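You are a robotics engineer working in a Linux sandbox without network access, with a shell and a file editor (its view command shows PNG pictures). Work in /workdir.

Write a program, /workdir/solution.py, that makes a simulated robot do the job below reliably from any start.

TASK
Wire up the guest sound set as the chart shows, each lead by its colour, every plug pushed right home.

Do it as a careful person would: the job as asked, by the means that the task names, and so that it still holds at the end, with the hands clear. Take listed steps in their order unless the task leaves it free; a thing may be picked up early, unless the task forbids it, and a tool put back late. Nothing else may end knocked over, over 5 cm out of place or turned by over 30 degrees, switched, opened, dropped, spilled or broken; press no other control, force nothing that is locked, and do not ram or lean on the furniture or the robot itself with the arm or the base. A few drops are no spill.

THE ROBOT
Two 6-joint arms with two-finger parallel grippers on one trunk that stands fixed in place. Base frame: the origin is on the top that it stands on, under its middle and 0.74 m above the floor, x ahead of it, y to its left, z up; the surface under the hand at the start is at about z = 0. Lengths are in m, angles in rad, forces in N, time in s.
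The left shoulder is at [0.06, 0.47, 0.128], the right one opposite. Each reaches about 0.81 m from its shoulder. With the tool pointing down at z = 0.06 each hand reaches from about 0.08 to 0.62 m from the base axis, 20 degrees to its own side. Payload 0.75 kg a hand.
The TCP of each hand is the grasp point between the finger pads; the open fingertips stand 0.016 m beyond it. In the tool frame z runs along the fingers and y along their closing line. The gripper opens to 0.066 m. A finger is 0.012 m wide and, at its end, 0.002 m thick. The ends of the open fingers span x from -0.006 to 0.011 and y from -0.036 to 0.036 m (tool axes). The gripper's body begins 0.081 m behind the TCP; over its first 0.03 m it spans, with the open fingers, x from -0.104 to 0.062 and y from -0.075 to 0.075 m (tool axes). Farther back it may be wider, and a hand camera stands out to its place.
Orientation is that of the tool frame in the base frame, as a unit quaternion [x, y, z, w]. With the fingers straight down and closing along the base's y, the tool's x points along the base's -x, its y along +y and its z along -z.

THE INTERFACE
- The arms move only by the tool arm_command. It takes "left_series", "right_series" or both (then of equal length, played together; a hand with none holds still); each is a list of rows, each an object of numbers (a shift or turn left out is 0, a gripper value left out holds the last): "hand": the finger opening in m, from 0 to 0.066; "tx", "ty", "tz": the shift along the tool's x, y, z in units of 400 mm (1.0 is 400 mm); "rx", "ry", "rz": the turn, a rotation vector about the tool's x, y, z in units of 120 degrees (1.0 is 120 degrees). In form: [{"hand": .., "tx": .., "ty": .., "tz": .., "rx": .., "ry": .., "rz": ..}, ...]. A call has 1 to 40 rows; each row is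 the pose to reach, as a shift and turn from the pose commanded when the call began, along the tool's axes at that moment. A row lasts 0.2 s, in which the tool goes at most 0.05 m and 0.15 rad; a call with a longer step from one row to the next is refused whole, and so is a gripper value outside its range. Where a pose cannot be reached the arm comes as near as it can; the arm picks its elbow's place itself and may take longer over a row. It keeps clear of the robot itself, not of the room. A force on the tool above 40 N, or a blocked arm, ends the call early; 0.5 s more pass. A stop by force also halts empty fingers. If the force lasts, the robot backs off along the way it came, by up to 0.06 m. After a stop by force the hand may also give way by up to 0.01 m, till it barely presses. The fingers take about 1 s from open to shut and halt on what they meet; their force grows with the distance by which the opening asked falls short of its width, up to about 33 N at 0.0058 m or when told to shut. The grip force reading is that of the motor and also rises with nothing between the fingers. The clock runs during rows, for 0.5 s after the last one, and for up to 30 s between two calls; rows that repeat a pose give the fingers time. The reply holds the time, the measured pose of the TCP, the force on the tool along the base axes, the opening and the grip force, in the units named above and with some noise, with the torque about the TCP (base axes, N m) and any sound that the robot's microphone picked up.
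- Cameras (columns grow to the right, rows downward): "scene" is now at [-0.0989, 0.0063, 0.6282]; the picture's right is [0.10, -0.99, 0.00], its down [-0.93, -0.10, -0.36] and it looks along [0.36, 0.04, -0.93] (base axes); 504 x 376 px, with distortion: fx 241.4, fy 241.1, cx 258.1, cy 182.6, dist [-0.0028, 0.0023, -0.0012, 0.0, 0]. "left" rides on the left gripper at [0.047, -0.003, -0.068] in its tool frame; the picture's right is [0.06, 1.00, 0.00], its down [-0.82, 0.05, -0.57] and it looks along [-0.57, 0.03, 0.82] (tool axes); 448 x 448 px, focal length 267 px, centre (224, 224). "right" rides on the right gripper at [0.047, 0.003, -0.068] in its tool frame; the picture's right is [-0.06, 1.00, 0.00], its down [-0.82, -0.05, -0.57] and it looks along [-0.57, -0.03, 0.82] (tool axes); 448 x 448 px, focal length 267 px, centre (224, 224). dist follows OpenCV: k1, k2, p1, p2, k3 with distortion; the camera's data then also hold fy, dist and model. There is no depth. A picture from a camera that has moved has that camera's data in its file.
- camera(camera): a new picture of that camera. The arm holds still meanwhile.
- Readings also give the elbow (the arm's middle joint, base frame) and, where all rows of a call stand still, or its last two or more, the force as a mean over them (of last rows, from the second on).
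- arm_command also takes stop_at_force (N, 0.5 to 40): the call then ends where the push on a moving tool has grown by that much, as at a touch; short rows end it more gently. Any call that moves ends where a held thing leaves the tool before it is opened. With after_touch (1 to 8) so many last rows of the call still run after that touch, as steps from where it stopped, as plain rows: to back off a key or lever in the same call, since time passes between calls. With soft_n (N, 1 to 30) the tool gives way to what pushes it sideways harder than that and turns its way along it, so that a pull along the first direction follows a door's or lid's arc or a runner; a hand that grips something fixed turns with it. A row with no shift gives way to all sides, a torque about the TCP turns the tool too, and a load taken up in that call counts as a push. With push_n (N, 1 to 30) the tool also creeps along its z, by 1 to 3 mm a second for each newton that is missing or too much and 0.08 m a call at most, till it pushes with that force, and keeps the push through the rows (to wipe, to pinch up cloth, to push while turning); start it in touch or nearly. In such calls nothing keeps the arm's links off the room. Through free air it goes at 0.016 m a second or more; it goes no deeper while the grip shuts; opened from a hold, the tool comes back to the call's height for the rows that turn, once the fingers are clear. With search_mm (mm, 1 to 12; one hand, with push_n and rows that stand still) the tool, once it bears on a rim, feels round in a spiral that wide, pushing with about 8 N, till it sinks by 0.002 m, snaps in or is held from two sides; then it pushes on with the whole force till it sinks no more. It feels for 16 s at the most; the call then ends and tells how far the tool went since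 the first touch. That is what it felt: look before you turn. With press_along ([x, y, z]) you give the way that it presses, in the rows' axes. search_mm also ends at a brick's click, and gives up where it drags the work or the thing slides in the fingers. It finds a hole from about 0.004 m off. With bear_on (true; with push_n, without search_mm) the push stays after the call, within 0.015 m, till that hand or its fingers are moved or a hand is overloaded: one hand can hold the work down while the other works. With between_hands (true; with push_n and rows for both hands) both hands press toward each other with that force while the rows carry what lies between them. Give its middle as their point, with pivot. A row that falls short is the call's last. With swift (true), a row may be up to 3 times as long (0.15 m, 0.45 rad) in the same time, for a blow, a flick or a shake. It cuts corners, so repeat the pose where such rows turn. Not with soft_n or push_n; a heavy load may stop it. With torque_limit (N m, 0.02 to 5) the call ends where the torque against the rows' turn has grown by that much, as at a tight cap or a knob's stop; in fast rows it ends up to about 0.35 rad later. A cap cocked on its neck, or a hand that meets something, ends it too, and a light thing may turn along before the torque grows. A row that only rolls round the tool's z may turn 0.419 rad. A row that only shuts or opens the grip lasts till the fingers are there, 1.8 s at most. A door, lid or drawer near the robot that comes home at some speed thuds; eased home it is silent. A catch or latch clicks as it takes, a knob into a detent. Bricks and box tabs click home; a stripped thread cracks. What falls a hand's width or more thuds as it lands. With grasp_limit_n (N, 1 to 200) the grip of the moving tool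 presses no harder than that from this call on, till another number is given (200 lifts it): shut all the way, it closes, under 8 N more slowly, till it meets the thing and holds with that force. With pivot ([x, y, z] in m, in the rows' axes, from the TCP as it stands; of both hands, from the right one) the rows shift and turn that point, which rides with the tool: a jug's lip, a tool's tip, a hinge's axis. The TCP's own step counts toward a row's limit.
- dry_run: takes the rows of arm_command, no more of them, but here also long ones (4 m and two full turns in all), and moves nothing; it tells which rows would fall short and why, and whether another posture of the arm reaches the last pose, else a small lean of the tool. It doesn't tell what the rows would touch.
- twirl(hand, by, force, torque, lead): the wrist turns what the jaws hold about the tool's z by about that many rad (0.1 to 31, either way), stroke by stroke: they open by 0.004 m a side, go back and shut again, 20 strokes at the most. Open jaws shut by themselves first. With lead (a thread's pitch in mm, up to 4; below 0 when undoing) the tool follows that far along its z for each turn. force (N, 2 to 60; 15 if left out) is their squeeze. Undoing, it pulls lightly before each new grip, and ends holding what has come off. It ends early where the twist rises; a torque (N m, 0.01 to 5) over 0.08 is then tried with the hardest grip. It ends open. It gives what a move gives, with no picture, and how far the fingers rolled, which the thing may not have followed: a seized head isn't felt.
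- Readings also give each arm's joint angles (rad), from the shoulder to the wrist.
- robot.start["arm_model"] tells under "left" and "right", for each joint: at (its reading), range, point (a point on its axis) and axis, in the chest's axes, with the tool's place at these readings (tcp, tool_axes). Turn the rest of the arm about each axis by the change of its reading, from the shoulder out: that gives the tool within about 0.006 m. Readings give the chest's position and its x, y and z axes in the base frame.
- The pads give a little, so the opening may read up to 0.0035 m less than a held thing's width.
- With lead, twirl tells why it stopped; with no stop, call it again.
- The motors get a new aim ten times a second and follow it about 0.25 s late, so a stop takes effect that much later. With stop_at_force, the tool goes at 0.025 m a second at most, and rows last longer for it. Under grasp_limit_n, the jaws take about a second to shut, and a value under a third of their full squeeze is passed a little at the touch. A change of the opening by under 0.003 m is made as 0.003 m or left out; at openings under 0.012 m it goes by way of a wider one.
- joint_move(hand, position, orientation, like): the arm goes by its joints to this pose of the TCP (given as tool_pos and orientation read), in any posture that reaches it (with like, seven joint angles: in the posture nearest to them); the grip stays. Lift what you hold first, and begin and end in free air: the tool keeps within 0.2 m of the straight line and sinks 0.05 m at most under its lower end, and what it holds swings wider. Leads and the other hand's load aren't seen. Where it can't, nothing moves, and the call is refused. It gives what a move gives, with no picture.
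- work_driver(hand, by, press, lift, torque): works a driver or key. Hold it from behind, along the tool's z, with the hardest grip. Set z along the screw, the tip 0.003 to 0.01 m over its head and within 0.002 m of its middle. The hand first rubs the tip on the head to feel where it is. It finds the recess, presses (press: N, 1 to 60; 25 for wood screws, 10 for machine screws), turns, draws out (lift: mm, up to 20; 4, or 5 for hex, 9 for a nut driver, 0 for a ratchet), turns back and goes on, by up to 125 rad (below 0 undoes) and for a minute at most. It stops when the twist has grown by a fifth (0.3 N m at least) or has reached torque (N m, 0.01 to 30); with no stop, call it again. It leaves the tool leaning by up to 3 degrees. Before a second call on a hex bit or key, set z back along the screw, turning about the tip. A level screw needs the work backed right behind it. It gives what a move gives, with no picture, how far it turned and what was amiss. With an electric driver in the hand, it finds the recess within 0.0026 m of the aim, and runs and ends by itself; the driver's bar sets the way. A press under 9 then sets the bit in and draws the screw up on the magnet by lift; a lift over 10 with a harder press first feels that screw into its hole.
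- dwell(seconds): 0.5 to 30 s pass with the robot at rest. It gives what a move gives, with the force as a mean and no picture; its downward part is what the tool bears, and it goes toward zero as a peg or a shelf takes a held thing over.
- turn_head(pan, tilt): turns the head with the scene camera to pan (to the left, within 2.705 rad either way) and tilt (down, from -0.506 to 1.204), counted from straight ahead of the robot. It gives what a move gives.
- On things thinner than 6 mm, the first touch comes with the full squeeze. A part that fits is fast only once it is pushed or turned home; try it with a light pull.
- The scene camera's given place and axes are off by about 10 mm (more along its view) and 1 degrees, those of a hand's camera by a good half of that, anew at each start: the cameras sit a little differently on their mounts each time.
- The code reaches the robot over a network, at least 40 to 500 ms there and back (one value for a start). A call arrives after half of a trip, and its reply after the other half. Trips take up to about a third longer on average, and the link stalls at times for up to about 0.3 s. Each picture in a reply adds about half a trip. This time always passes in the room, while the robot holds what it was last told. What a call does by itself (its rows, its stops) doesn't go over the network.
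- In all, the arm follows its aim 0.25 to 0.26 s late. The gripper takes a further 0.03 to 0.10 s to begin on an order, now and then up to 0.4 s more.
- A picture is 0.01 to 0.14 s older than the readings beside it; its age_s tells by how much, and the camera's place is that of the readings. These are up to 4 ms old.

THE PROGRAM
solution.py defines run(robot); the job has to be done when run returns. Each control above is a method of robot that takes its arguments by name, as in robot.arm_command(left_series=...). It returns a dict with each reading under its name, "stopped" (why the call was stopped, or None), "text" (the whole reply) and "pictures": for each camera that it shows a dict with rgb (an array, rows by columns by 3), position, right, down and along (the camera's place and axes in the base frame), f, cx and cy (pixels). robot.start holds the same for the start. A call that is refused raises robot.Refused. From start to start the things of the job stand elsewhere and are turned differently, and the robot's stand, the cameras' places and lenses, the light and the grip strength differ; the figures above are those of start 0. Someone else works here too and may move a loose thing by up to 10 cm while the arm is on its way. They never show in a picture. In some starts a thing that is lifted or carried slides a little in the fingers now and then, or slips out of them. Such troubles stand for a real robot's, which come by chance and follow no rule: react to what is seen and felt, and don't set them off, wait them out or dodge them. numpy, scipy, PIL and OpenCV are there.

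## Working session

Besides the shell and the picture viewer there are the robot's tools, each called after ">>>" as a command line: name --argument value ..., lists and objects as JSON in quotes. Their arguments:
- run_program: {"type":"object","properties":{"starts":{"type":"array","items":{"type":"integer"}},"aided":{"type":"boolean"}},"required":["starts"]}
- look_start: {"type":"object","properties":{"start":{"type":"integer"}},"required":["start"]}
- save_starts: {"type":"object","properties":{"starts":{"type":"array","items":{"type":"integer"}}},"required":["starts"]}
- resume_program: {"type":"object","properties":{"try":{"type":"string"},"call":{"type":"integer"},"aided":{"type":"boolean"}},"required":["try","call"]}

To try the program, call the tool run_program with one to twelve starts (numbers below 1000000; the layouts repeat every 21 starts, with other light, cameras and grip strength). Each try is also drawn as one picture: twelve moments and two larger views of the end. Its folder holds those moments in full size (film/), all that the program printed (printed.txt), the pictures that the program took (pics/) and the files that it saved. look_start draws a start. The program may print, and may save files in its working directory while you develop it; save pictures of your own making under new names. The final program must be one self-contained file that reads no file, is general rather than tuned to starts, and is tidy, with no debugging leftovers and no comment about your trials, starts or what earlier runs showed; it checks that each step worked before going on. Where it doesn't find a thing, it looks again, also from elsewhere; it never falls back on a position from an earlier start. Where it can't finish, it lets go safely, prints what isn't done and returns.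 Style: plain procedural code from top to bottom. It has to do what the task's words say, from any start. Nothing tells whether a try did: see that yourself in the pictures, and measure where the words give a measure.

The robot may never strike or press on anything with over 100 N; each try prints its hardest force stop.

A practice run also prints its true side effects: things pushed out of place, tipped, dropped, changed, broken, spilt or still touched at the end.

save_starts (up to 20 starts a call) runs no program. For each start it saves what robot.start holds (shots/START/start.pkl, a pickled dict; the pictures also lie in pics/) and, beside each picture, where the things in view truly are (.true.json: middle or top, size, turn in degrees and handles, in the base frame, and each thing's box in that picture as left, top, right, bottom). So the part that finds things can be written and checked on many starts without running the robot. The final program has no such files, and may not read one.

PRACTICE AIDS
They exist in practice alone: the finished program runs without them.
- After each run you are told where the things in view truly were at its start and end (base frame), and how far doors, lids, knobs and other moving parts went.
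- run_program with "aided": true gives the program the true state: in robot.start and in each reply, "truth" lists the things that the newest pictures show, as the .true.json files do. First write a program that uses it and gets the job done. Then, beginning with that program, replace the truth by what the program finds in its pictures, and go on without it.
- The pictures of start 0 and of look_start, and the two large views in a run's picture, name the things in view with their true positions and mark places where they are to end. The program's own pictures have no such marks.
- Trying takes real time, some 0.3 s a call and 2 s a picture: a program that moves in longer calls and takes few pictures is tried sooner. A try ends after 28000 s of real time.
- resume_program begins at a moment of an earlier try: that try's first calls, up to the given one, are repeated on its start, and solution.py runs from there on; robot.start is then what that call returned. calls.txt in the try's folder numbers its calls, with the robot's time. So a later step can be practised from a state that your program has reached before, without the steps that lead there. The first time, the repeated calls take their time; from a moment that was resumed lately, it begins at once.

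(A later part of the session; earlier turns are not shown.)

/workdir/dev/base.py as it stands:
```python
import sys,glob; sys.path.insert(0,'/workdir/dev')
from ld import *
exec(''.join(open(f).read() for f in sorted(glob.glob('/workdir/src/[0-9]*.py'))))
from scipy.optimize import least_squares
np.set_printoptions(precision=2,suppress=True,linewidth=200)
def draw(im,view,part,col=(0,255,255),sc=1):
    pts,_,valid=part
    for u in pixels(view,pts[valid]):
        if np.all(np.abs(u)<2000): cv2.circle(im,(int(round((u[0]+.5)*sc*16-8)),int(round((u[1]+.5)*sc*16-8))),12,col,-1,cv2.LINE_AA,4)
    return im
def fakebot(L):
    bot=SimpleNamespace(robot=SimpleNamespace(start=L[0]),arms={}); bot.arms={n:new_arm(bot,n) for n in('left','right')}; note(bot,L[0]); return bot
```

```bash
cd /workdir; cat src/85_insert.py src/90_job.py; cat dev/logger.py dev/full.py
```

```text
# ---------------------------------------------------------------- plugging in

def held_tip(arm):
    return arm.held[0] + arm.job.kind.pin * arm.held[1][:, 0]


def aim(bot, arm, job, depth, aside=(0.0, 0.0)):
    """The tool's pose that puts the held plug's tip this deep into its socket. A very small turn is not worth making."""
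    (p, R), axes = socket_pose(bot, job.box, job.y), tool_pose(bot, arm)[1]
    wanted = R @ turn([job.roll, 0.0, 0.0]) @ arm.held[1].T
    axes = axes if np.linalg.norm(turn_of(wanted @ axes.T)) < 0.014 else wanted
    return p + R @ [depth, *aside] - axes @ held_tip(arm), axes


def tip_of(bot, arm, job):
    """Where the held plug's tip is in its socket's frame."""
    (p, R), (socket, axes) = tool_pose(bot, arm), socket_pose(bot, job.box, job.y)
    return axes.T @ (p + R @ held_tip(arm) - socket)


def watch(bot, arm, job):
    """Measures plug and socket in one picture."""
    view = look(bot, arm)
    see_held(bot, arm, view)
    if not see_box(bot, arm, view, job.box):
        loosen(bot, job.box.slots, [0.01, 0.01, 0.05])
        if not see_box(bot, arm, view, job.box, 30000):
            raise Trouble("the %s is not where it was" % job.box.name)


def bring(bot, arm, job):
    """Carries the plug to just before its socket; rolls it about its axis if the arm needs the room."""
    points = hand_points(arm.gap + 0.009)
    for job.roll in np.radians((0,) if job.kind.flat else (0, 8, -8, 16, -16, 24, -24)):
        if fits(bot, arm, aim(bot, arm, job, job.kind.pin), points, 0.002):
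            if travel(bot, arm, [aim(bot, arm, job, -0.025)], None, 0.004) is not None:
                break
    else:
        raise Trouble("the %s plug has no free way to the %s" % (job.colour, job.box.name))
    watch(bot, arm, job)
    if not is_seated(bot, job.box):
        raise Trouble("the %s has been moved" % job.box.name)


def step_to(bot, arm, job, depth, aside=(0.0, 0.0)):
    move(bot, arm, [aim(bot, arm, job, depth, aside)], step=0.012)


def steer(bot, arm, job, aside):
    """Brings the tip onto the socket's mouth. It always goes forward, since joints that turn back land less exactly."""
    for k in range(12):
        if not holds_well(arm, 0.0012):
            raise Trouble("the %s plug has slid in the fingers" % job.colour)
        depth = tip_of(bot, arm, job)[0]
        if depth > -0.0015:
            step_to(bot, arm, job, -0.014, aside)
            depth = tip_of(bot, arm, job)[0]
        step_to(bot, arm, job, depth + max(0.0012, -0.5 * depth - 0.0005), aside)
        watch(bot, arm, job)
        tip = tip_of(bot, arm, job)
        if tip[0] > -0.005 and np.hypot(*(tip[1:] - aside)) < 0.0006 + 0.00006 * k:
            return
    raise Trouble("the %s plug does not come onto its socket" % job.colour)


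def push_in(bot, arm, job, most, aside=(0.0, 0.0)):
    """Pushes the held plug along its socket's axis, lightly till the pin has entered; tells whether it snapped home."""
    return thrust(bot, arm, aim(bot, arm, job, 0.0, aside), held_tip(arm), socket_pose(bot, job.box, job.y)[1][:, 0],
                  0.0025, job.kind.pin + 0.005, lambda depth: most if depth > 0.002 else 12)


def insert(bot, arm, job):
    """Plugs the held plug in, as far as the grip on its barrel can push it; if it bears on the rim, tries a little to one side."""
    bring(bot, arm, job)
    for aside in 0.0012 * np.array([(0, 0), (0, 1), (0, -1), (1, 0), (-1, 0)]):
        steer(bot, arm, job, aside)
        job.inside = True
        if not push_in(bot, arm, job, 24, aside):
            see_held(bot, arm, look(bot, arm))
            job.inside = tip_of(bot, arm, job)[0] > 0.002
        if job.inside:
            return let_go(bot, arm)
        step_to(bot, arm, job, -0.012)
        watch(bot, arm, job)
    raise Trouble("the %s plug does not enter the %s" % (job.colour, job.box.name))


def shove(bot, arm, job):
    """Pushes home a plug that stands out: shut on the strain relief, the fingers bear on the barrel's back."""
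    p, R = job.pose
    axes = [tool_axes(heading_of(socket_pose(bot, job.box, job.y)[1][:, 0]), *angles) for angles in leanings((20, 26), (0, 8, 16, 24))]
    goals = [(p - 0.0385 * R[:, 0] + 0.0065 * tool[:, 2] - tool @ PAD, tool) for tool in axes]
    ends = (backed_off(goal, 0.015) for goal in goals if posture(arm, (goal[0] + job.out * R[:, 0], goal[1])) is not None)
    above = travel(bot, arm, ends, 0.02, 0.002)
    if above is None:
        raise Trouble("the %s hand has no free way to the %s" % (arm.name, job.box.name))
    settle(bot, arm, backed_off(above, -0.015))
    close_on(bot, arm, job, job.pose)
    job.roll = turn_of(socket_pose(bot, job.box, job.y)[1].T @ held_pose(bot, arm)[1])[0]
    push_in(bot, arm, job, 35)
    let_go(bot, arm)


def inspect(bot, arm, job):
    """Looks at a socket and notes whether its plug is in it, and how far that still stands out."""
    view = survey(bot, arm, job.box, job.y)
    p, R = socket_pose(bot, job.box, job.y)
    for out, spread in ((0.002, [0.02, 0.02, 0.02, 0.004, 0.0005, 0.0003]), (job.kind.pin / 2, [0.05, 0.06, 0.05, 0.3 * job.kind.pin, 0.001, 0.001])):
        near = view.R.T @ (p - out * R[:, 0] - view.p), view.R.T @ R
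        (t, axes), share = fit_plug(view, job.colour, job.kind, near, np.array(spread), view.hidden)
        if share > 0.85:
            break
    job.pose = view.p + view.R @ t, view.R @ axes
    job.inside, job.out = share > 0.6, (p - job.pose[0]) @ R[:, 0]
    job.home = job.inside and job.out < HOME


# ---------------------------------------------------------------- the job

def connect(bot, job):
    """Does whatever one socket still needs, and ends with a look at it."""
    arm = job.arm
    for other in bot.arms.values():
        if other is not arm:
            park(bot, other)
    if arm.mount is None:
        calibrate_hand(bot, arm)
    inspect(bot, arm, job)
    if not job.home and not is_seated(bot, job.box):
        seat(bot, arm, job.box)
        inspect(bot, arm, job)
    if not job.inside:
        take(bot, arm, job)
        insert(bot, arm, job)
        inspect(bot, arm, job)
    if job.inside and not job.home:
        shove(bot, arm, job)
        inspect(bot, arm, job)


def recover(bot, arm):
    """Frees a hand after a failed step: a plug that is partly in stays there, any other is laid on the table."""
    holding = arm.held is not None and arm.gap > EMPTY_GAP and not arm.job.inside
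    if not (holding and attempt(bot, put_down, arm)):
        attempt(bot, let_go, arm)


def attempt(bot, step, *arguments):
    """Runs a step and tells whether it went through."""
    try:
        step(bot, *arguments)
    except (Trouble, bot.robot.Refused) as trouble:
        bot.trouble = str(trouble)
        return False
    return True


def run(robot):
    bot = new_bot(robot)
    for _ in range(3):
        if attempt(bot, prepare):
            break
        for arm in bot.arms.values():
            recover(bot, arm)
    for _ in range(4):
        all_in = all(job.home for job in bot.jobs)
        for job in bot.jobs:
            for _ in range(3):
                if not attempt(bot, connect, job):
                    recover(bot, job.arm)
                elif job.home:
                    break
        if all_in and all(job.home for job in bot.jobs):
            break
    for arm in bot.arms.values():
        if not attempt(bot, park, arm):
            recover(bot, arm)
            attempt(bot, park, arm)
    if not bot.jobs:
        print("Not done: nothing is wired, since %s." % bot.trouble)
    for job in bot.jobs:
        if not job.home:
            print("Not done: the %s plug is not home in the %s's %s socket." % (job.colour, job.box.name, job.label))
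import pickle, time, traceback, functools, copy
BOT=[]; BASE=[0]
np.set_printoptions(precision=1, suppress=True, linewidth=200)
LOG=[]; DBG=open('dbg.txt','w')
def dbg(*a): print('[%d]'%(len(LOG)-1+BASE[0]),*a,file=DBG,flush=True)
class Spy:
    def __init__(s,robot):
        s._r=robot; s.Refused=robot.Refused; s.truth=robot.start.get('truth'); s.n=0
        s.start={k:v for k,v in robot.start.items() if k!='truth'}; LOG.append(dict(robot.start,call='start'))
    def __getattr__(s,name):
        if name.startswith('__'): raise AttributeError(name)
        def f(**kw):
            snap(); s.n+=1
            try: r=getattr(s._r,name)(**kw)
            except s.Refused as e: dbg('REFUSED',name,str(e)[:200]); raise
            LOG.append(dict(r,call=name,args=kw,n=s.n+BASE[0]))
            if 'truth' in r: s.truth=r['truth']
            if r.get('stopped'): dbg('STOP',r['stopped'][:110])
            if r.get('heard'): dbg('HEARD',r['heard'])
            for l in r.get('text','').split('\n'):
                if 'lean' in l or 'short' in l: dbg('TEXT',l[:160])
            return r
        return f
def snap():
    if not BOT: return
    b=BOT[0]; o=b.overview
    if o is not None and not hasattr(o,'small'): o.small=dict(png=cv2.imencode('.png',o.rgb.astype('u1'))[1],hid=cv2.imencode('.png',o.hidden.astype('u1'))[1],**{k:getattr(o,k) for k in('f','centre','p','R','wood')})
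    memo={id(b.robot):None}
    if o is not None: memo[id(o)]=o.small
    LOG[-1]['bot']=copy.deepcopy(b,memo)
def dump():
    snap()
    for r in LOG:
        for c in r.get('pictures',{}).values(): c['png']=cv2.imencode('.png',c['rgb'])[1]; del c['rgb']
    pickle.dump(LOG,open('log.pkl','wb'))
def keep(view,tag):
    r=[r for r in LOG if r.get('pictures')][-1]; r['tag']=(r.get('tag','')+' '+tag).strip(); r['view']={k:v for k,v in vars(view).items() if k in('report','plug_report','p','R','wood')}
def hook(name,after=None,before=None):
    if name not in globals(): return
    f=globals()[name]
    def g(*a,**k):
        if before: before(*a,**k)
        try: r=f(*a,**k)
        except Trouble as e:
            if not hasattr(e,'told'): dbg('TROUBLE in',name,e); e.told=1
            raise
        if after: after(r,*a,**k)
        return r
    globals()[name]=g
def _box(r,bot,arm,view,box,*a,**k):
    keep(view,box.name[:6]+('' if r else ' FAIL')); view.box_ok=r
    if arm.held is None or not r: dbg('see_box',box.name,r,view.report[:3],'%.1f'%view.report[3],bot.state[box.slots]*[1000,1000,57.3])
hook('see_box',_box)
hook('fit_plug',lambda r,view,colour,*a,**k:keep(view,'%s %d/%d'%(colour,*view.plug_report[:2])))
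hook('seat',before=lambda bot,arm,box:dbg('SEAT',box.name))
hook('press',lambda r,bot,arm,along,force,*a,**k:dbg(' press',force,arm.p*1000,arm.force))
hook('travel',lambda r,*a,**k: r is None and dbg('NO ROUTE')); hook('survey')
def _tr(bot,name):
    return [(np.array(t['centre'])*1000,t.get('yaw'),t.get('tilt')) for t in (bot.robot.truth or []) if t['name']==name]
def _held(arm):
    c=arm.held[1].T@(PAD-arm.held[0]); return 'st %.1f dep %.1f tilt %.1f yaw %.1f roll %.1f gap %.1f'%(c[0]*1e3,-c[2]*1e3,np.degrees(np.arcsin(arm.held[1][2,0])),np.degrees(arm.held[1][1,0]),np.degrees(arm.held[1][1,2]),arm.gap*1e3)
def _pose(p): return 'None' if p is None else '%s h%.0f p%.0f'%(p[0]*1000,np.degrees(heading_of(p[1][:,0])),np.degrees(p[1][2,0]))
hook('find_plugs',lambda r,*a,**k:dbg(' find',[('%.2f'%s,_pose(p)) for s,p in r]))
hook('seek',lambda r,bot,arm,job,*a:dbg('SEEK',job.colour,job.box.name,_pose(r)))
hook('fit_lying',lambda r,view,*a:dbg('  lying',_pose(r),view.plug_report[:2]))
hook('plan_grasp',lambda r,bot,arm,kind,pose,cords:dbg('  grasp %s st %.0f gap %.0f tilt %.0f lean %.0f floor %.1f turn %.0f cords %d'%('firm' if r.firm else 'MOVE',r.station*1e3,r.gap*1e3,np.degrees(r.tilt),np.degrees(r.lean),r.floor*1e3,r.turn,len(cords))))
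hook('settle',lambda r,bot,arm,pose,*a:dbg('  settled',(tool_pose(bot,arm)[0]-pose[0])*1000,arm.force))
hook('close_on',lambda r,bot,arm,*a:dbg('  closed',_held(arm)))
hook('grab',lambda r,bot,arm,*a:dbg('  HELD',_held(arm),r))
hook('put_down',lambda r,*a:dbg('PUT DOWN',r*1e3))
def _watch(r,bot,arm,job):
    v=[x for x in LOG if x.get('view')][-1]['view']
    dbg('  watch tip',tip_of(bot,arm,job)*1000,np.degrees(turn_of(socket_pose(bot,job.box,job.y)[1].T@held_pose(bot,arm)[1])),_held(arm),v['plug_report'][:2],v['report'][:3],'F',arm.force)
hook('watch',_watch)
hook('press',lambda r,bot,arm,*a,**k: arm.held is not None and dbg('     tip',tip_of(bot,arm,arm.job)*1000,np.degrees(turn_of(socket_pose(bot,arm.job.box,arm.job.y)[1].T@held_pose(bot,arm)[1]))))
def _insp(r,bot,arm,job):
    s=socket_pose(bot,job.box,job.y)[0]*1000; T=[t for t in _tr(bot,job.colour+' plug') if np.linalg.norm(t[0]-s)<50]
    dbg('INSPECT',job.colour,job.box.name,job.inside,'out %.1f'%(job.out*1e3),[x for x in LOG if x.get('view')][-1]['view']['plug_report'][:2],T,_tr(bot,job.box.name))
hook('inspect',_insp)
hook('shove',before=lambda *a:dbg('SHOVE')); hook('recover',before=lambda bot,arm:dbg('RECOVER',bot.trouble)); hook('connect',before=lambda bot,job:dbg('CONNECT',job.colour,job.box.name))
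hook('read_chart',lambda r,*a:dbg('CHART',[(j.colour,j.box.name[:5],j.label,j.arm.name[0]) for j in r])); hook('chart_lines',lambda r,*a:dbg(' lines',r and [(int(np.degrees(heading_of(a))),round(float(np.hypot(*a)),2)) for a in r]))
def _state(bot,arm,job):
    p,R=held_pose(bot,arm); s,S=socket_pose(bot,job.box,job.y); pad=S.T@(p-.018*R[:,0]-s)
    return 'tip %s pad %s rot %s F %s'%(tip_of(bot,arm,job)*1e3,pad[1:]*1e3,np.degrees(turn_of(S.T@R)),arm.force)
import sys
def _drv(r,bot,arm,*a,**k):
    f=sys._getframe(2)
    if f.f_code.co_name=='thrust': dbg('    push %.0f'%f.f_locals['force'],_state(bot,arm,arm.job) if arm.job else (tool_pose(bot,arm)[0]*1e3,arm.force))
hook('drive',_drv)
hook('relax',lambda r,bot,arm:dbg('  relaxed',arm.force))
hook('steer'); hook('push_in',lambda r,*a:dbg('  THRUST',r))
hook('new_bot',lambda r,*a:BOT.append(r))
def snapshot(robot,run,call):
    import os
    f='/workdir/runs/%s/bot%d.pkl'%(run,call)
    if os.path.exists(f): bot=pickle.load(open(f,'rb'))
    else:
        bot=[r for r in pickle.load(open('/workdir/runs/%s/log.pkl'%run,'rb')) if r.get('n')==call][0]['bot']; o=bot.overview
        if o is not None:
            rgb=cv2.imdecode(o['png'],1).astype('f4'); bot.overview=SimpleNamespace(rgb=rgb,smooth=cv2.GaussianBlur(rgb,(0,0),.7),hidden=cv2.imdecode(o['hid'],0).astype('f4'),**{k:o[k] for k in('f','centre','p','R','wood')})
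    bot.robot=robot; note(bot,robot.start); BOT.append(bot); BASE[0]=call; return bot
_run=run
def run(robot):
    robot=Spy(robot)
    try: _run(robot); robot.camera(camera='scene')
    except Exception: dbg('CRASH',traceback.format_exc()); raise
    finally: dump()
```

```bash
cd /workdir; awk -F'[][]' '$2>=405 && $2<=520' runs/024_start4/dbg.txt | grep -v "push\|watch" | cut -c1-170 | head -90; echo; awk -F'[][]' '$2>=28 && $2<=42' runs/024_start4/dbg.txt | cut -c1-170
```

```text
[410] HEARD snap
[411]   THRUST True
[415] see_box field recorder True ((66, 66), (3, 3), (0, 0)) 1.0 [ 328.5 -336.6    0.2]
[415] INSPECT purple field recorder True out 0.2 (62, 62) [(array([ 316., -334.,   30.]), -90.0, 90)] [(array([ 381., -335.,   31.]), -90.0, 0)]
[415] CONNECT purple audio interface
[417] see_box audio interface True ((49, 57), (34, 34), (16, 16)) 1.3 [335.4   7.7  -0. ]
[417] INSPECT purple audio interface False out 4.5 (0, 62) [] [(array([381.,  10.,  39.]), -90.0, 0)]
[419]  find [('1.24', '[ 161.9 -130.1    5.6] h75 p0')]
[419]   lying [ 161.7 -129.4    2.3] h74 p-1 (48, 62)
[419] SEEK purple audio interface [ 161.7 -129.4    2.3] h74 p-1
[419]   grasp firm st -19 gap 32 tilt 15 lean 0 floor 0.7 turn 0 cords 0
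[421]   lying [ 163.6 -131.     5.4] h73 p1 (57, 62)
[421]   grasp MOVE st -19 gap 32 tilt 3 lean 0 floor 4.2 turn 0 cords 481
[423]   lying [ 163.3 -131.6    5.5] h73 p-0 (60, 62)
[426]   settled [-0.2 -0.4 -0.6] [-0.3  1.   2.5]
[427]   closed st -19.3 dep 1.8 tilt 3.6 yaw -0.0 roll 0.0 gap 19.9
[428]   HELD st -19.3 dep 1.8 tilt 3.6 yaw -0.0 roll 0.0 gap 19.9 False
[432] PUT DOWN [ 196.  -162.     7.1]
[434]  find [('1.22', '[ 194.5 -154.1    5.6] h83 p0'), ('0.56', '[ 189.5 -213.9    5.6] h-90 p0')]
[434]   lying [ 193.5 -154.6    2.2] h81 p-1 (60, 64)
[434] SEEK purple audio interface [ 193.5 -154.6    2.2] h81 p-1
[434]   grasp firm st -19 gap 32 tilt 15 lean 0 floor 0.7 turn 0 cords 0
[436]   lying [ 195.3 -157.4    4.9] h80 p-0 (54, 62)
[436]   grasp MOVE st -19 gap 32 tilt 3 lean 0 floor 4.2 turn 0 cords 456
[438]   lying [ 195.  -157.     5.6] h80 p0 (52, 62)
[439]   settled [-0.1 -0.1  0.2] [0.  1.2 2.3]
[440]   closed st -19.1 dep 0.9 tilt 2.4 yaw 0.0 roll 0.0 gap 19.9
[441]   HELD st -19.1 dep 0.9 tilt 2.4 yaw 0.0 roll 0.0 gap 20.0 False
[445] PUT DOWN [ 239.5 -157.7    5.7]
[447]  find [('1.18', '[ 223.7 -156.     5.6] h67 p0')]
[447]   lying [ 221.4 -154.9    0.8] h72 p-0 (60, 64)
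[447] SEEK purple audio interface [ 221.4 -154.9    0.8] h72 p-0
[447]   grasp firm st -19 gap 32 tilt 15 lean 0 floor 0.7 turn 0 cords 0
[449]   lying [ 222.5 -157.4    4.8] h71 p1 (59, 62)
[449]   grasp MOVE st -19 gap 32 tilt 3 lean 0 floor 4.2 turn 0 cords 585
[451]   lying [ 221.9 -157.1    5.6] h71 p-0 (55, 61)
[454]   settled [0.8 0.5 0.9] [-1.3 -3.9  0.4]
[455]   closed st -18.3 dep 0.3 tilt 3.2 yaw -0.0 roll 0.0 gap 17.4
[456]   HELD st -18.3 dep 0.3 tilt 3.2 yaw -0.0 roll 0.0 gap 17.4 False
[460] PUT DOWN [ 180.2 -156.2    7. ]
[462]  find [('1.24', '[ 179.  -156.5    5.6] h90 p0')]
[462]   lying [ 179.6 -156.2    1.8] h89 p-1 (60, 62)
[462] SEEK purple audio interface [ 179.6 -156.2    1.8] h89 p-1
[462]   grasp firm st -19 gap 32 tilt 15 lean 0 floor 0.7 turn 0 cords 0
[464]   lying [ 181.7 -157.6    4.9] h88 p-2 (62, 62)
[464]   grasp MOVE st -19 gap 32 tilt 3 lean 0 floor 4.2 turn 0 cords 517
[466]   lying [ 181.2 -157.6    5.8] h88 p-2 (61, 62)
[467]   settled [0.6 0.2 0.2] [1.  0.8 1.8]
[468]   closed st -18.7 dep 0.9 tilt 5.4 yaw 0.0 roll 0.0 gap 17.4
[469]   HELD st -18.7 dep 0.9 tilt 5.4 yaw 0.0 roll 0.0 gap 17.4 False
[473] PUT DOWN [ 225.4 -159.6    6.4]
[473] TROUBLE in connect the purple plug cannot be taken squarely
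[473] RECOVER the purple plug cannot be taken squarely
[475] CONNECT purple audio interface
[477] see_box audio interface True ((52, 60), (35, 35), (16, 16)) 0.4 [335.3   7.6  -0. ]
[477] INSPECT purple audio interface False out 4.5 (0, 62) [] [(array([381.,  10.,  39.]), -90.0, 0)]
[479]  find [('1.17', '[ 227.9 -155.2    5.6] h75 p0')]
[479]   lying [ 226.6 -155.     3. ] h78 p-0 (62, 62)
[479] SEEK purple audio interface [ 226.6 -155.     3. ] h78 p-0
[479]   grasp firm st -19 gap 32 tilt 15 lean 0 floor 0.7 turn 0 cords 0
[481]   lying [ 228.1 -156.5    5.1] h78 p-2 (61, 61)
[481]   grasp firm st -19 gap 32 tilt 15 lean 0 floor 0.7 turn 0 cords 0
[483]   lying [ 227.5 -157.5    4.7] h78 p-2 (61, 61)
[484]   settled [-0.2 -0.1 -0.1] [0.6 0.7 2.9]
[485]   closed st -18.1 dep 3.6 tilt 16.8 yaw -0.0 roll 0.0 gap 16.8
[487]   HELD st -17.0 dep 4.1 tilt 18.1 yaw -0.3 roll -0.2 gap 16.8 True
[502]   THRUST False

[28]     push 0 (array([325.4,   9.4,  41.1]), array([-4.2,  6.9,  0.3]))
[29]     push 2 (array([325. ,   7.7,  40.9]), array([-6.2,  6.6,  0.6]))
[30]     push 5 (array([325. ,   7.5,  41.1]), array([-9.9,  6.9,  0.1]))
[31]     push 8 (array([325.5,   6.4,  41.9]), array([-12.7,   3.4,   0.5]))
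[32]     push 11 (array([325.7,   6.2,  41. ]), array([-16.3,   3.8,   1.3]))
[33]     push 13 (array([325.9,   6.1,  41.6]), array([-19.1,   5.4,  -0.4]))
[34]     push 16 (array([326.2,   6.3,  41.2]), array([-24.5,   8.3,   0.4]))
[35] STOP stopped in row 2 (left hand): the arm was blocked (hand on something outside); the commanded pose is now the m
[35]     push 19 (array([326.6,   7.6,  42. ]), array([-1.3,  2.1,  0. ]))
[36]     push 22 (array([326.8,   7. ,  42.6]), array([-0.6,  2. ,  0.7]))
[39] see_box audio interface True ((62, 75), (56, 56), (24, 24)) 0.5 [333.8   8.9   1.2]
[39] SEAT jingle player
[41]     push 0 (array([301.3, 342.7,  41.8]), array([-4.4,  2.3, -0.3]))
[42]     push 0 (array([305.1, 342.3,  39.5]), array([-10.1,   2.2,  -0.1]))
```

```bash
cd /workdir; awk -F'[][]' '$2>=370 && $2<=440' runs/024_start5/dbg.txt | cut -c1-190; echo ======; awk -F'[][]' '$2>=455 && $2<=560' runs/024_start6/dbg.txt | cut -c1-190
```

```text
[372] see_box field recorder True ((51, 53), (3, 3), (0, 0)) 1.3 [ 379.  -319.5    1. ]
[372] INSPECT purple field recorder True out 0.3 (62, 62) [(array([ 366., -318.,   30.]), -90.0, 89)] [(array([ 431., -318.,   31.]), -90.0, 0)]
[372] CONNECT purple audio interface
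[374] see_box audio interface True ((59, 67), (41, 41), (16, 16)) 1.3 [377.3  19.7   0.7]
[374] INSPECT purple audio interface False out 4.5 (0, 62) [] [(array([431.,  20.,  39.]), -90.0, 0)]
[376]  find [('1.22', '[172.4  22.    5.6] h75 p0'), ('0.61', '[162.  -37.4   5.6] h-97 p0')]
[376]   lying [173.4  20.6   3.3] h68 p1 (62, 62)
[376] SEEK purple audio interface [173.4  20.6   3.3] h68 p1
[376]   grasp firm st -19 gap 32 tilt 15 lean 0 floor 0.7 turn 0 cords 0
[378]   lying [177.3  17.6   3.8] h68 p0 (43, 43)
[378]   grasp firm st -19 gap 32 tilt 15 lean 0 floor 0.7 turn 0 cords 0
[380]   lying [176.9  16.9   3.8] h68 p0 (62, 62)
[381]   settled [1.5 0.2 1.5] [-0.3 -2.1 11. ]
[382]   closed st -17.2 dep 2.2 tilt 15.4 yaw -0.0 roll 0.0 gap 16.9
[384]   HELD st -15.9 dep 2.8 tilt 15.4 yaw -1.0 roll -0.1 gap 16.9 True
[386]   watch tip [-25.7   0.5   1.9] [ 0.2 -0.6  0.2] st -16.0 dep 2.8 tilt 14.7 yaw -0.8 roll 0.0 gap 16.9 (38, 38) ((10, 19), (31, 36), (16, 16)) F [0.3 1.4 2. ]
[388]   watch tip [-14.2   0.4   0. ] [ 0.4 -0.4  0.1] st -16.0 dep 2.8 tilt 15.0 yaw -0.8 roll 0.1 gap 16.9 (37, 38) ((8, 18), (27, 27), (16, 16)) F [-4.1 -6.1  0.3]
[390]   watch tip [-7.5  0.7  0.3] [ 0.6 -0.5  0.2] st -15.9 dep 2.8 tilt 14.9 yaw -0.8 roll -0.1 gap 16.9 (38, 38) ((10, 18), (20, 20), (10, 10)) F [-5.  -6.1 -0.8]
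[392]   watch tip [-4.5 -0.3  0.6] [ 0.2 -0.2  0.3] st -16.0 dep 2.7 tilt 15.2 yaw -0.8 roll 0.2 gap 16.9 (37, 39) ((10, 19), (13, 13), (8, 8)) F [-4.5 -6.2  0.2]
[393]     push 0 tip [-2.3  0.  -1.3] pad [-0.1 -1.3] rot [ 0.1 -0.1  0.2] F [-3.9 -6.1  0.4]
[394]     push 0 tip [ 0.6  0.2 -1. ] pad [ 0. -1.] rot [ 0.1 -0.1  0.3] F [-4.5 -7.7  0.1]
[395]     push 0 tip [ 1.   1.5 -0.5] pad [ 1.3 -0.5] rot [ 0.1 -0.1  0.4] F [-6.1 -7.4  0.6]
[396]     push 2 tip [ 1.3  1.3 -1.2] pad [ 1.  -1.1] rot [0.  0.2 0.7] F [-7.9 -5.5  2.7]
[397]     push 5 tip [ 1.3  0.9 -1.2] pad [ 0.6 -1.1] rot [-0.3  0.3  0.8] F [-12.7 -10.1   1.3]
[398]     push 8 tip [ 1.7  0.9 -0.8] pad [ 0.5 -0.7] rot [-0.4  0.2  0.9] F [-14.5  -8.6   1.4]
[399]     push 11 tip [ 2.   1.4 -0.7] pad [ 1.  -0.6] rot [-0.3  0.1  0.9] F [-19.8  -8.3   3.8]
[400]     push 13 tip [ 3.6 -0.1 -1.3] pad [-0.4 -1.2] rot [-0.2  0.2  0.6] F [ 1.1 -0.6 -1.8]
[400]   THRUST False
[405] see_box audio interface True ((55, 63), (23, 23), (0, 0)) 1.2 [377.2  19.6   0.6]
[405] INSPECT purple audio interface True out 6.0 (58, 61) [(array([360., -69.,  29.]), -81.0, 92)] [(array([431.,  20.,  39.]), -90.0, 0)]
[405] SHOVE
[408]   settled [-0.1 -0.6 -0.8] [0.2 2.5 1.3]
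[409]   closed st -35.9 dep 6.7 tilt 21.4 yaw 0.0 roll 0.0 gap 12.2
[410]     push 0 tip [ 1.4 -1.5 -2.7] pad [-1.5 -2.4] rot [7.8 0.7 0. ] F [-7.1 -8.6  2.1]
[411]     push 4 tip [ 1.2 -1.  -3.2] pad [-0.9 -3. ] rot [ 7.8  0.4 -0.4] F [-9.4 -7.2  1.1]
[412]     push 7 tip [ 1.2 -0.9 -3.2] pad [-0.8 -3. ] rot [ 7.7  0.4 -0.2] F [-13.6  -5.4  -0.3]
[413]     push 10 tip [ 1.9  0.8 -3.5] pad [ 0.7 -3.4] rot [7.7 0.2 0.2] F [-16.6  -8.3  -1.1]
[414]     push 12 tip [ 2.3  0.5 -3.3] pad [ 0.5 -3.2] rot [ 7.7  0.1 -0.1] F [ 0.1  0.3 -0.6]
[414]   THRUST False
[418] see_box audio interface True ((53, 62), (20, 20), (0, 0)) 2.4 [377.1  19.5   0.6]
[418] INSPECT purple audio interface True out 7.3 (62, 62) [(array([360., -64.,  27.]), -91.0, 97)] [(array([431.,  20.,  39.]), -90.0, 0)]
[418] CONNECT purple audio interface
[420] see_box audio interface True ((54, 63), (21, 21), (0, 0)) 2.2 [377.1  19.5   0.6]
[420] INSPECT purple audio interface True out 7.3 (62, 62) [(array([360., -64.,  27.]), -91.0, 97)] [(array([431.,  20.,  39.]), -90.0, 0)]
[420] SHOVE
[424]   settled [0.1 1.6 1.4] [-1.6 -3.3  0.8]
[425]   closed st -36.2 dep 4.9 tilt 19.3 yaw -0.0 roll 0.0 gap 5.6
[426] STOP stopped in row 2 (right hand): the held thing left the tool; the commanded pose is now the measured one
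[426]     push 0 tip [ 1.8  0.9 -1.3] pad [ 0.7 -1.4] rot [ 7.6 -0.   0.4] F [0.7 0.5 0.8]
[427]     push 2 tip [ 1.8  0.9 -1.3] pad [ 0.7 -1.4] rot [ 7.6 -0.   0.4] F [0.7 0.6 0.6]
[427]   THRUST False
[431] see_box audio interface True ((53, 62), (15, 15), (0, 0)) 0.9 [377.1  19.5   0.6]
[431] INSPECT purple audio interface False out 3.6 (14, 62) [(array([359., -67.,   6.]), -49.0, 90)] [(array([431.,  20.,  39.]), -90.0, 0)]
[431] CONNECT purple audio interface
[433] see_box audio interface True ((58, 67), (43, 43), (16, 16)) 1.3 [377.1  19.5   0.6]
[433] INSPECT purple audio interface False out 3.2 (15, 62) [(array([359., -67.,   6.]), -49.0, 90)] [(array([431.,  20.,  39.]), -90.0, 0)]
[435]  find [('1.22', '[366.6 -55.4   5.6] h45 p0')]
[435]   lying [367.2 -55.4   2. ] h42 p0 (61, 61)
[435] SEEK purple audio interface [367.2 -55.4   2. ] h42 p0
[435]   grasp firm st -23 gap 24 tilt 22 lean -6 floor 0.7 turn 0 cords 0
[437]   lying [369.7 -58.6   4.8] h41 p2 (61, 61)
[437]   grasp firm st -19 gap 24 tilt 22 lean -12 floor 0.7 turn 0 cords 0
[439]   lying [371.4 -58.7   3.2] h41 p4 (56, 61)
======
[455]     push 13 tip [ 9.3  0.5 -0. ] pad [ 0.2 -0.3] rot [-0.1 -0.7  0.5] F [1.  1.4 0.3]
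[455]   THRUST True
[459] see_box field recorder True ((74, 76), (4, 4), (0, 0)) 1.3 [ 332.8 -199.6    0.7]
[459] INSPECT purple field recorder True out -0.1 (62, 62) [(array([ 316., -199.,   30.]), -90.0, 90)] [(array([ 381., -199.,   31.]), -90.0, 0)]
[459] CONNECT purple audio interface
[461] see_box audio interface True ((58, 67), (35, 35), (16, 16)) 1.4 [334.1 111.4   0.6]
[461] INSPECT purple audio interface False out 4.5 (0, 62) [] [(array([381., 110.,  39.]), -90.0, 0)]
[463]  find [('1.22', '[108.5  33.9   5.6] h90 p0'), ('0.60', '[110.  -26.1   5.6] h-90 p0')]
[463]   lying [110.6  31.1   4.4] h86 p1 (45, 45)
[463] SEEK purple audio interface [110.6  31.1   4.4] h86 p1
[463]   grasp firm st -19 gap 24 tilt 15 lean 6 floor 0.7 turn 0 cords 0
[465]   lying [115.1  28.6   4.2] h86 p1 (61, 61)
[465]   grasp firm st -19 gap 24 tilt 15 lean 6 floor 0.7 turn 0 cords 0
[467]   lying [115.4  28.9   4.7] h86 p1 (61, 61)
[469]   settled [-0.7  0.5 -0.4] [-1.8 -6.4  1.6]
[470]   closed st -18.0 dep 2.6 tilt 14.3 yaw -0.0 roll 0.0 gap 17.0
[472]   HELD st -17.3 dep 4.1 tilt 13.2 yaw 0.4 roll -1.3 gap 17.0 True
[474]   watch tip [-23.1   0.2   3.5] [ 0.6 -0.4 -0.1] st -17.3 dep 4.2 tilt 12.8 yaw 0.6 roll -1.6 gap 17.0 (40, 40) ((13, 18), (23, 23), (16, 16)) F [-0.2 -0.8  1.7]
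[476]   watch tip [-12.8  -0.    0.3] [0.7 0.  0.1] st -17.2 dep 4.4 tilt 13.1 yaw 0.5 roll -1.5 gap 17.0 (39, 40) ((10, 16), (19, 19), (16, 16)) F [-3.9 -8.1  0.2]
[478]   watch tip [-7.7  0.4  0.4] [0.9 0.2 0.3] st -17.2 dep 4.4 tilt 13.3 yaw 0.5 roll -1.6 gap 17.0 (38, 40) ((12, 16), (15, 15), (10, 10)) F [-3.9 -7.7 -0.2]
[480]   watch tip [-4.9  0.9 -0.5] [ 0.2 -0.3 -0. ] st -17.2 dep 4.3 tilt 13.1 yaw 0.3 roll -1.7 gap 17.0 (39, 40) ((12, 16), (15, 15), (8, 8)) F [-3.1 -6.3  1.2]
[482]   watch tip [-1.3 -0.4  2.5] [-0.2 -0.4  0.2] st -17.3 dep 4.2 tilt 13.0 yaw 0.4 roll -1.5 gap 17.0 (38, 40) ((13, 18), (9, 9), (0, 0)) F [-2.2 -3.3 -2.4]
[485]   watch tip [-6.4 -1.   1. ] [-0.2 -0.1 -0.4] st -17.2 dep 4.3 tilt 13.1 yaw 0.3 roll -1.6 gap 17.0 (40, 40) ((13, 17), (15, 15), (8, 8)) F [-3.2 -8.8  0.2]
[487]   watch tip [-5.2  1.3 -0.3] [-0.  -0.2 -0.1] st -17.2 dep 4.3 tilt 13.1 yaw 0.3 roll -1.9 gap 17.0 (39, 40) ((11, 15), (15, 15), (8, 8)) F [-3.6 -8.1 -0.8]
[489]   watch tip [-3.5 -0.3 -1.5] [-0.4 -0.1 -0.2] st -17.2 dep 4.3 tilt 13.2 yaw 0.3 roll -1.6 gap 17.0 (39, 40) ((12, 16), (15, 15), (9, 9)) F [ 2.7 11.  -1.2]
[491]   watch tip [-1.4 -1.3 -0.9] [-0.3 -0.2 -0.2] st -17.3 dep 4.1 tilt 12.9 yaw 0.2 roll -1.7 gap 17.0 (37, 40) ((14, 18), (13, 13), (6, 6)) F [-3.3 -7.5 -0.5]
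[494]   watch tip [-5.5 -0.9  0.8] [-0.5 -0.5 -0.4] st -17.3 dep 4.1 tilt 13.0 yaw 0.1 roll -1.2 gap 17.0 (40, 40) ((13, 17), (14, 14), (8, 8)) F [-3.6 -8.5 -1. ]
[496]   watch tip [-4.3  2.3 -0. ] [0.4 0.  0. ] st -17.4 dep 4.1 tilt 13.0 yaw 0.1 roll -1.4 gap 17.0 (40, 40) ((9, 13), (15, 15), (8, 8)) F [-2.8 -4.4  0.1]
[498]   watch tip [-4.8 -1.  -0.9] [-0.   0.2  0.2] st -17.3 dep 4.2 tilt 13.0 yaw 0.1 roll -1.2 gap 17.0 (36, 40) ((12, 16), (15, 15), (9, 9)) F [ 2.   8.6 -1.6]
[500]   watch tip [-2.7  0.4  1.7] [0.3 0.6 0.2] st -17.1 dep 4.4 tilt 13.4 yaw 0.1 roll -1.3 gap 17.0 (39, 40) ((12, 16), (11, 11), (0, 0)) F [-4.3 -8.4 -1.1]
[500] TROUBLE in steer the purple plug does not come onto its socket
[500] RECOVER the purple plug does not come onto its socket
[504] PUT DOWN [238.7  27.7   8.5]
[504] CONNECT purple audio interface
[506] see_box audio interface True ((60, 68), (38, 38), (16, 16)) 1.7 [334.1 111.4   0.6]
[506] INSPECT purple audio interface False out 4.5 (0, 62) [] [(array([381., 110.,  39.]), -90.0, 0)]
[508]  find [('1.20', '[237.4  31.7   5.6] h7 p0')]
[508]   lying [237.5  27.8  10.4] h3 p4 (60, 63)
[508] SEEK purple audio interface [237.5  27.8  10.4] h3 p4
[508]   grasp firm st -19 gap 32 tilt 15 lean 0 floor 0.7 turn 0 cords 0
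[510]   lying [239.8  24.5  10.9] h2 p5 (47, 61)
[510]   grasp firm st -15 gap 32 tilt 15 lean 0 floor 0.7 turn 0 cords 247
[512]   lying [238.5  24.4  11.8] h3 p3 (42, 43)
[515]   settled [ 0.2 -1.  -2. ] [-0.9 -7.6  0.3]
[516]   closed st -14.3 dep 5.7 tilt 11.5 yaw 0.0 roll 0.0 gap 17.0
[518]   HELD st -15.1 dep 4.6 tilt 8.3 yaw -0.3 roll 0.2 gap 16.7 True
[518] TROUBLE in connect the purple plug has no free way to the audio interface
[518] RECOVER the purple plug has no free way to the audio interface
[522] PUT DOWN [225.3  69.7   7.7]
[522] CONNECT purple audio interface
[524] see_box audio interface True ((60, 67), (36, 36), (16, 16)) 0.3 [334.  111.4   0.6]
[524] INSPECT purple audio interface False out 4.5 (0, 62) [] [(array([381., 110.,  39.]), -90.0, 0)]
[526]  find [('1.26', '[227.1  89.    5.6] h45 p0')]
[526]   lying [227.2  89.1   5.6] h44 p1 (62, 62)
[526] SEEK purple audio interface [227.2  89.1   5.6] h44 p1
[526]   grasp firm st -19 gap 32 tilt 15 lean 0 floor 0.7 turn 0 cords 0
[528]   lying [230.3  85.2   5.2] h44 p-0 (47, 47)
[528]   grasp firm st -19 gap 32 tilt 15 lean 0 floor 0.7 turn 0 cords 0
[530]   lying [230.8  84.9   5. ] h44 p0 (62, 62)
[533]   settled [0.  1.5 0.6] [1.2 7.2 4.8]
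[534]   closed st -16.9 dep 3.0 tilt 15.3 yaw 0.0 roll 0.0 gap 17.0
[536]   HELD st -18.3 dep 3.8 tilt 15.0 yaw 0.3 roll 0.4 gap 17.0 True
[538]   watch tip [-27.6   2.2   0.7] [0.6 0.3 0.7] st -18.0 dep 4.1 tilt 15.2 yaw 0.4 roll 0.2 gap 17.0 (38, 38) ((13, 19), (28, 28), (16, 16)) F [-0.4  1.   2.5]
[540]   watch tip [-13.3   1.    1.2] [-0.3 -0.  -0. ] st -18.0 dep 4.2 tilt 15.4 yaw 0.3 roll 0.3 gap 17.0 (37, 37) ((12, 16), (17, 17), (16, 16)) F [-3.7 -8.9 -0.8]
[542]   watch tip [-7.4  0.9 -0.3] [-0.1  0.4  0. ] st -17.7 dep 4.4 tilt 15.8 yaw 0.3 roll 0.3 gap 17.0 (37, 37) ((11, 16), (15, 15), (10, 10)) F [-4.4 -8.3  0.1]
[544]   watch tip [-4.7  0.4 -0.3] [-0.  -0.1  0.1] st -17.9 dep 4.2 tilt 15.4 yaw 0.3 roll 0.3 gap 17.0 (36, 37) ((13, 17), (14, 14), (8, 8)) F [-3.3 -6.3 -0.5]
[545]     push 0 tip [-2.3 -1.1  0.2] pad [-1.2  0.2] rot [-0.3 -0.   0.2] F [-3.2 -8.4 -1. ]
[546]     push 0 tip [-0.5 -1.3 -0.1] pad [-1.5 -0.1] rot [-0.2  0.   0.2] F [-4.2 -8.2 -0.1]
[547]     push 1 tip [ 0.1 -1.2  0.3] pad [-1.5  0.4] rot [-0.2  0.2  0.5] F [-6.  -8.   0.2]
[548]     push 3 tip [ 0.1 -1.4 -0.8] pad [-1.7 -0.7] rot [-0.3  0.2  0.5] F [ -8.6 -10.2  -0.3]
[549]     push 6 tip [2.2 0.2 0.4] pad [-0.1  0.2] rot [ 0.1 -0.2  0.6] F [-8.4 -3.  -0.7]
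[550]     push 7 tip [ 2.4  0.3 -0.1] pad [-0.1 -0.2] rot [-0.2 -0.2  0.7] F [-12.1  -8.1  -1.5]
[551]     push 9 tip [ 3.1  0.7 -0.3] pad [ 0.3 -0.5] rot [-0.3 -0.3  0.9] F [-13.3  -7.3  -0.9]
[552]     push 12 tip [ 4.4  0.8 -0.2] pad [ 0.4 -0.4] rot [-0.2 -0.4  0.8] F [-15.7  -7.6  -0.8]
[553]     push 13 tip [4.5 1.2 0.1] pad [ 0.7 -0.1] rot [-0.3 -0.4  1.1] F [-14.4  -1.5   1.4]
[554] HEARD snap
[554]     push 16 tip [8.6 0.9 0.2] pad [ 0.3 -0.2] rot [-0.3 -0.8  1.2] F [-20.3  -6.3  -2.3]
[555]     push 14 tip [ 9.4 -0.   0.7] pad [-0.5  0.3] rot [-0.3 -0.8  1.1] F [ 0.2 -0.4 -2. ]
[555]   THRUST True
[559] see_box audio interface True ((54, 63), (12, 12), (0, 0)) 1.0 [333.9 111.3   0.5]
[559] INSPECT purple audio interface True out -0.1 (62, 62) [(array([315.,  25.,  30.]), -90.0, 91)] [(array([381., 110.,  39.]), -90.0, 0)]
[559] CONNECT red mic preamp
```

```bash
cd /workdir; cat dev/show.py; python3 dev/show.py 024_start4 4 0.9 419 421 434 436 447 449 462 464
```

```text
# usage: show.py run cols scale [crop x0 y0 x1 y1 (upright)] -- indices/tags
exec(open('/workdir/dev/base.py').read())
run,cols,sc=sys.argv[1],int(sys.argv[2]),float(sys.argv[3]); rest=sys.argv[4:]; crop=None
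if rest and rest[0]=='crop': crop=list(map(int,rest[1:5])); rest=rest[5:]
L=[r for r in load(run) if r.get('pictures') and r['call']=='camera']
if not rest: print([(r['n'],r.get('tag','')) for r in L]); sys.exit()
want=[]
for a in rest:
    if '-' in a and a.replace('-','').isdigit(): lo,hi=map(int,a.split('-')); want+=[r for r in L if lo<=r['n']<=hi]
    elif a.isdigit(): want+=[r for r in L if r['n']==int(a)]
    else: want+=[r for r in L if r.get('tag','').startswith(a)]
ims=[]
for r in want:
    (cam,c),=r['pictures'].items(); v=make_view(c); im=cv2.resize(np.clip(255*(bgr(c)/255)**.8,0,255).astype('u1'),None,fx=sc,fy=sc,interpolation=cv2.INTER_CUBIC if sc>1 else cv2.INTER_AREA)
    V=r.get('view',{})
    if 'report' in V:
        for p,col in zip(V['report'][4],[(0,255,255),(0,0,255),(0,255,0)]): draw(im,v,p,col,sc)
    if 'plug_report' in V: draw(im,v,V['plug_report'][4][0],(255,255,0),sc)
    if cam!='scene':
        im=up(im)
        if crop: im=im[int(crop[1]*sc):int(crop[3]*sc),int(crop[0]*sc):int(crop[2]*sc)].copy()
    ims.append(label(im,'%d %s'%(r['n'],r.get('tag',''))))
sheet(ims,cols)
```

View /workdir/view/m.png

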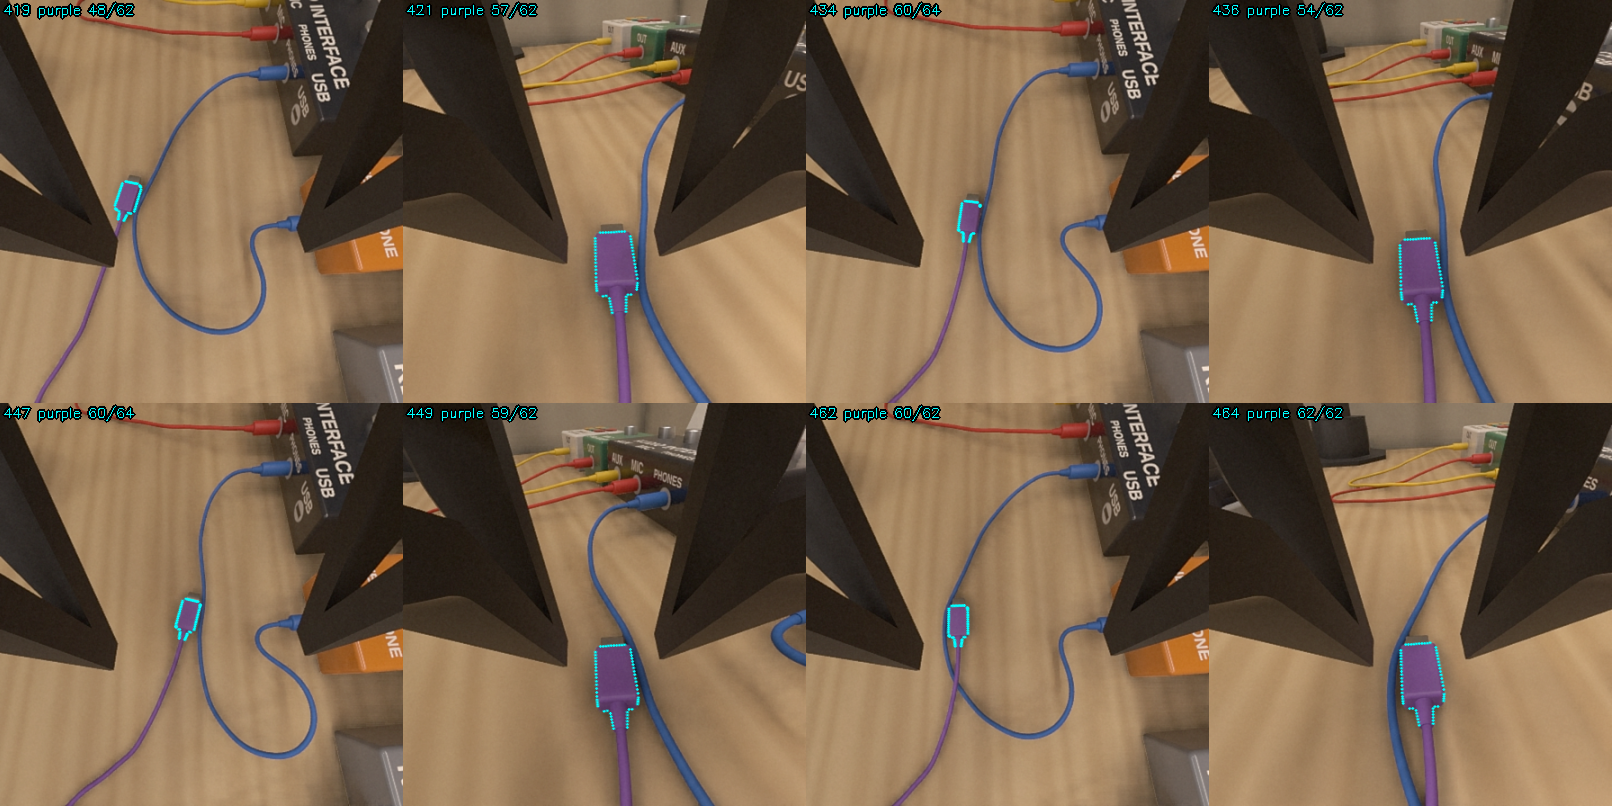

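```bash
cd /workdir; for r in runs/023* runs/024*; do echo "$r $(grep -c 'THRUST True' $r/dbg.txt) / $(grep -c 'THRUST False' $r/dbg.txt) watches $(grep -c 'watch tip' $r/dbg.txt)"; done; grep -h -B14 -A3 "THRUST False" runs/024_start[1246]*/dbg.txt | grep -E "push|THRUST|INSPECT" | cut -c1-130 | head -90
```

```text
runs/023_start0 4 / 0 watches 17
runs/023_start12 4 / 0 watches 27
runs/024_start1 8 / 0 watches 40
runs/024_start10 8 / 0 watches 43
runs/024_start2 8 / 0 watches 53
runs/024_start4 8 / 4 watches 65
runs/024_start5 8 / 4 watches 48
runs/024_start6 8 / 1 watches 64
[496]     push 0 tip [-1.6  0.5  0.7] pad [0.3 0.7] rot [-0.1 -0.1  0.4] F [-3.5 -5.3 -0.6]
[497]     push 0 tip [ 0.3  0.7 -0.4] pad [ 0.5 -0.3] rot [-0.2  0.1  0.4] F [-3.5 -4.7  0.3]
[498]     push 1 tip [0.7 0.8 0.1] pad [0.6 0.1] rot [-0.5  0.1  0.4] F [-5.6 -6.8 -0.6]
[499]     push 3 tip [0.7 0.8 0.1] pad [0.6 0.1] rot [-0.5  0.1  0.4] F [-8.3 -4.9  1.4]
[500]     push 6 tip [0.7 0.8 0.1] pad [0.6 0.1] rot [-0.5  0.1  0.4] F [-11.5  -7.1   2. ]
[501]     push 9 tip [0.9 0.4 0.2] pad [0.1 0.2] rot [-0.8  0.1  0.8] F [-14.5  -7.6   1.2]
[502]     push 12 tip [ 1.  -0.3 -0.2] pad [-0.5 -0.2] rot [-1.   0.1  0.6] F [-0.3 -0.7 -1.5]
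[502]   THRUST False
[523]     push 0 tip [0.2 1.8 1.1] pad [1.7 1.1] rot [0.2 0.  0.3] F [-0.4 -1.1  0.7]
[524]     push 0 tip [0.2 1.8 1.1] pad [1.7 1.1] rot [0.2 0.  0.3] F [-3.1 -3.   0.3]
[525]     push 3 tip [0.2 1.5 0.4] pad [1.1 0.4] rot [-0.2  0.1  0.8] F [-7.2 -5.9  0.2]
[526]     push 6 tip [0.2 1.5 0.4] pad [1.1 0.4] rot [-0.2  0.1  0.8] F [-10.6  -5.3   2.8]
[527]     push 9 tip [0.1 1.1 0.3] pad [0.7 0.4] rot [-0.3  0.1  0.7] F [-14.5  -6.3   2.4]
[528]     push 12 tip [0.2 2.3 1. ] pad [2. 1.] rot [-0.1  0.   0.7] F [ 0.5  3.3 -1.2]
[528]   THRUST False
[536]     push 0 tip [-1.6  0.1 -2.2] pad [ 0.1 -2. ] rot [-0.1  0.4 -0. ] F [-2.8 -6.7 -0.5]
[537]     push 1 tip [ 0.8  0.8 -0.8] pad [ 0.7 -0.6] rot [-0.   0.4  0.3] F [-3.5 -5.8 -0.1]
[538]     push 1 tip [0.6 1.6 0. ] pad [1.5 0.3] rot [0.1 0.5 0.3] F [-5.9 -7.7  1.3]
[539]     push 4 tip [ 0.5  1.4 -0.9] pad [ 1.3 -0.6] rot [-0.   0.6  0.3] F [-9.6 -7.7  2.8]
[540]     push 7 tip [ 0.8  0.8 -0.8] pad [ 0.8 -0.6] rot [-0.1  0.5  0. ] F [-13.5  -8.3   3.7]
[541]     push 10 tip [ 1.   0.4 -0.7] pad [ 0.3 -0.5] rot [-0.3  0.4  0.2] F [-16.2  -8.9   2.8]
[542]     push 12 tip [ 1.1  0.7 -0.4] pad [ 0.6 -0.2] rot [-0.2  0.4  0.2] F [ 0.1 -0.1 -0.8]
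[542]   THRUST False
[550]     push 0 tip [-1.6  2.1  0.3] pad [2.  0.3] rot [-0.2  0.1  0.3] F [-4.2 -5.   0.2]
[551]     push 0 tip [0.5 1.8 0.6] pad [1.6 0.7] rot [-0.2  0.1  0.5] F [-3.8 -6.4 -0.8]
[552]     push 1 tip [ 0.5  1.5 -0.8] pad [ 1.3 -0.7] rot [-0.4  0.2  0.4] F [-6.3 -6.1  1.2]
[553]     push 4 tip [ 0.7  1.8 -0.2] pad [ 1.5 -0.1] rot [-0.5  0.2  0.6] F [-8.6 -5.7  1.2]
[554]     push 7 tip [ 0.7  1.8 -0.2] pad [ 1.5 -0.1] rot [-0.5  0.2  0.6] F [-11.8  -6.8   0.6]
[555]     push 10 tip [ 0.6  1.4 -0.2] pad [ 1.1 -0.1] rot [-0.6  0.2  0.6] F [-15.5  -8.2   0.1]
[556]     push 13 tip [ 0.6  1.1 -0.7] pad [ 0.9 -0.5] rot [-0.7  0.3  0.4] F [-1.1  0.4 -4.2]
[556]   THRUST False
[289]     push 0 tip [ 1.3 -3.7  2. ] pad [-3.7  2. ] rot [-0.5 -0.   0. ] F [-0.8 -1.1  0.8]
[290]     push 0 tip [ 1.3 -3.3  1.8] pad [-3.2  1.8] rot [-0.4 -0.1 -0.1] F [-4.1  1.5  1.9]
[291]     push 3 tip [ 1.7 -3.3  1.2] pad [-3.   1.3] rot [-0.2  0.  -0.6] F [-9.4  2.4  3.1]
[292]     push 5 tip [ 1.7 -3.3  1.2] pad [-3.   1.3] rot [-0.2  0.  -0.7] F [-11.4   2.4   2.6]
[293]     push 8 tip [ 1.5 -3.5  1.1] pad [-3.1  1.2] rot [-0.2  0.1 -0.8] F [-15.1   2.1   2.5]
[294]     push 12 tip [ 1.5 -3.5  1.1] pad [-3.1  1.2] rot [-0.2  0.1 -0.7] F [-16.8   0.7   4.1]
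[295]     push 15 tip [ 1.3 -3.2  0.9] pad [-2.8  0.9] rot [-0.2  0.1 -0.7] F [ 0.8 -2.1 -2.6]
[295]   THRUST False
```

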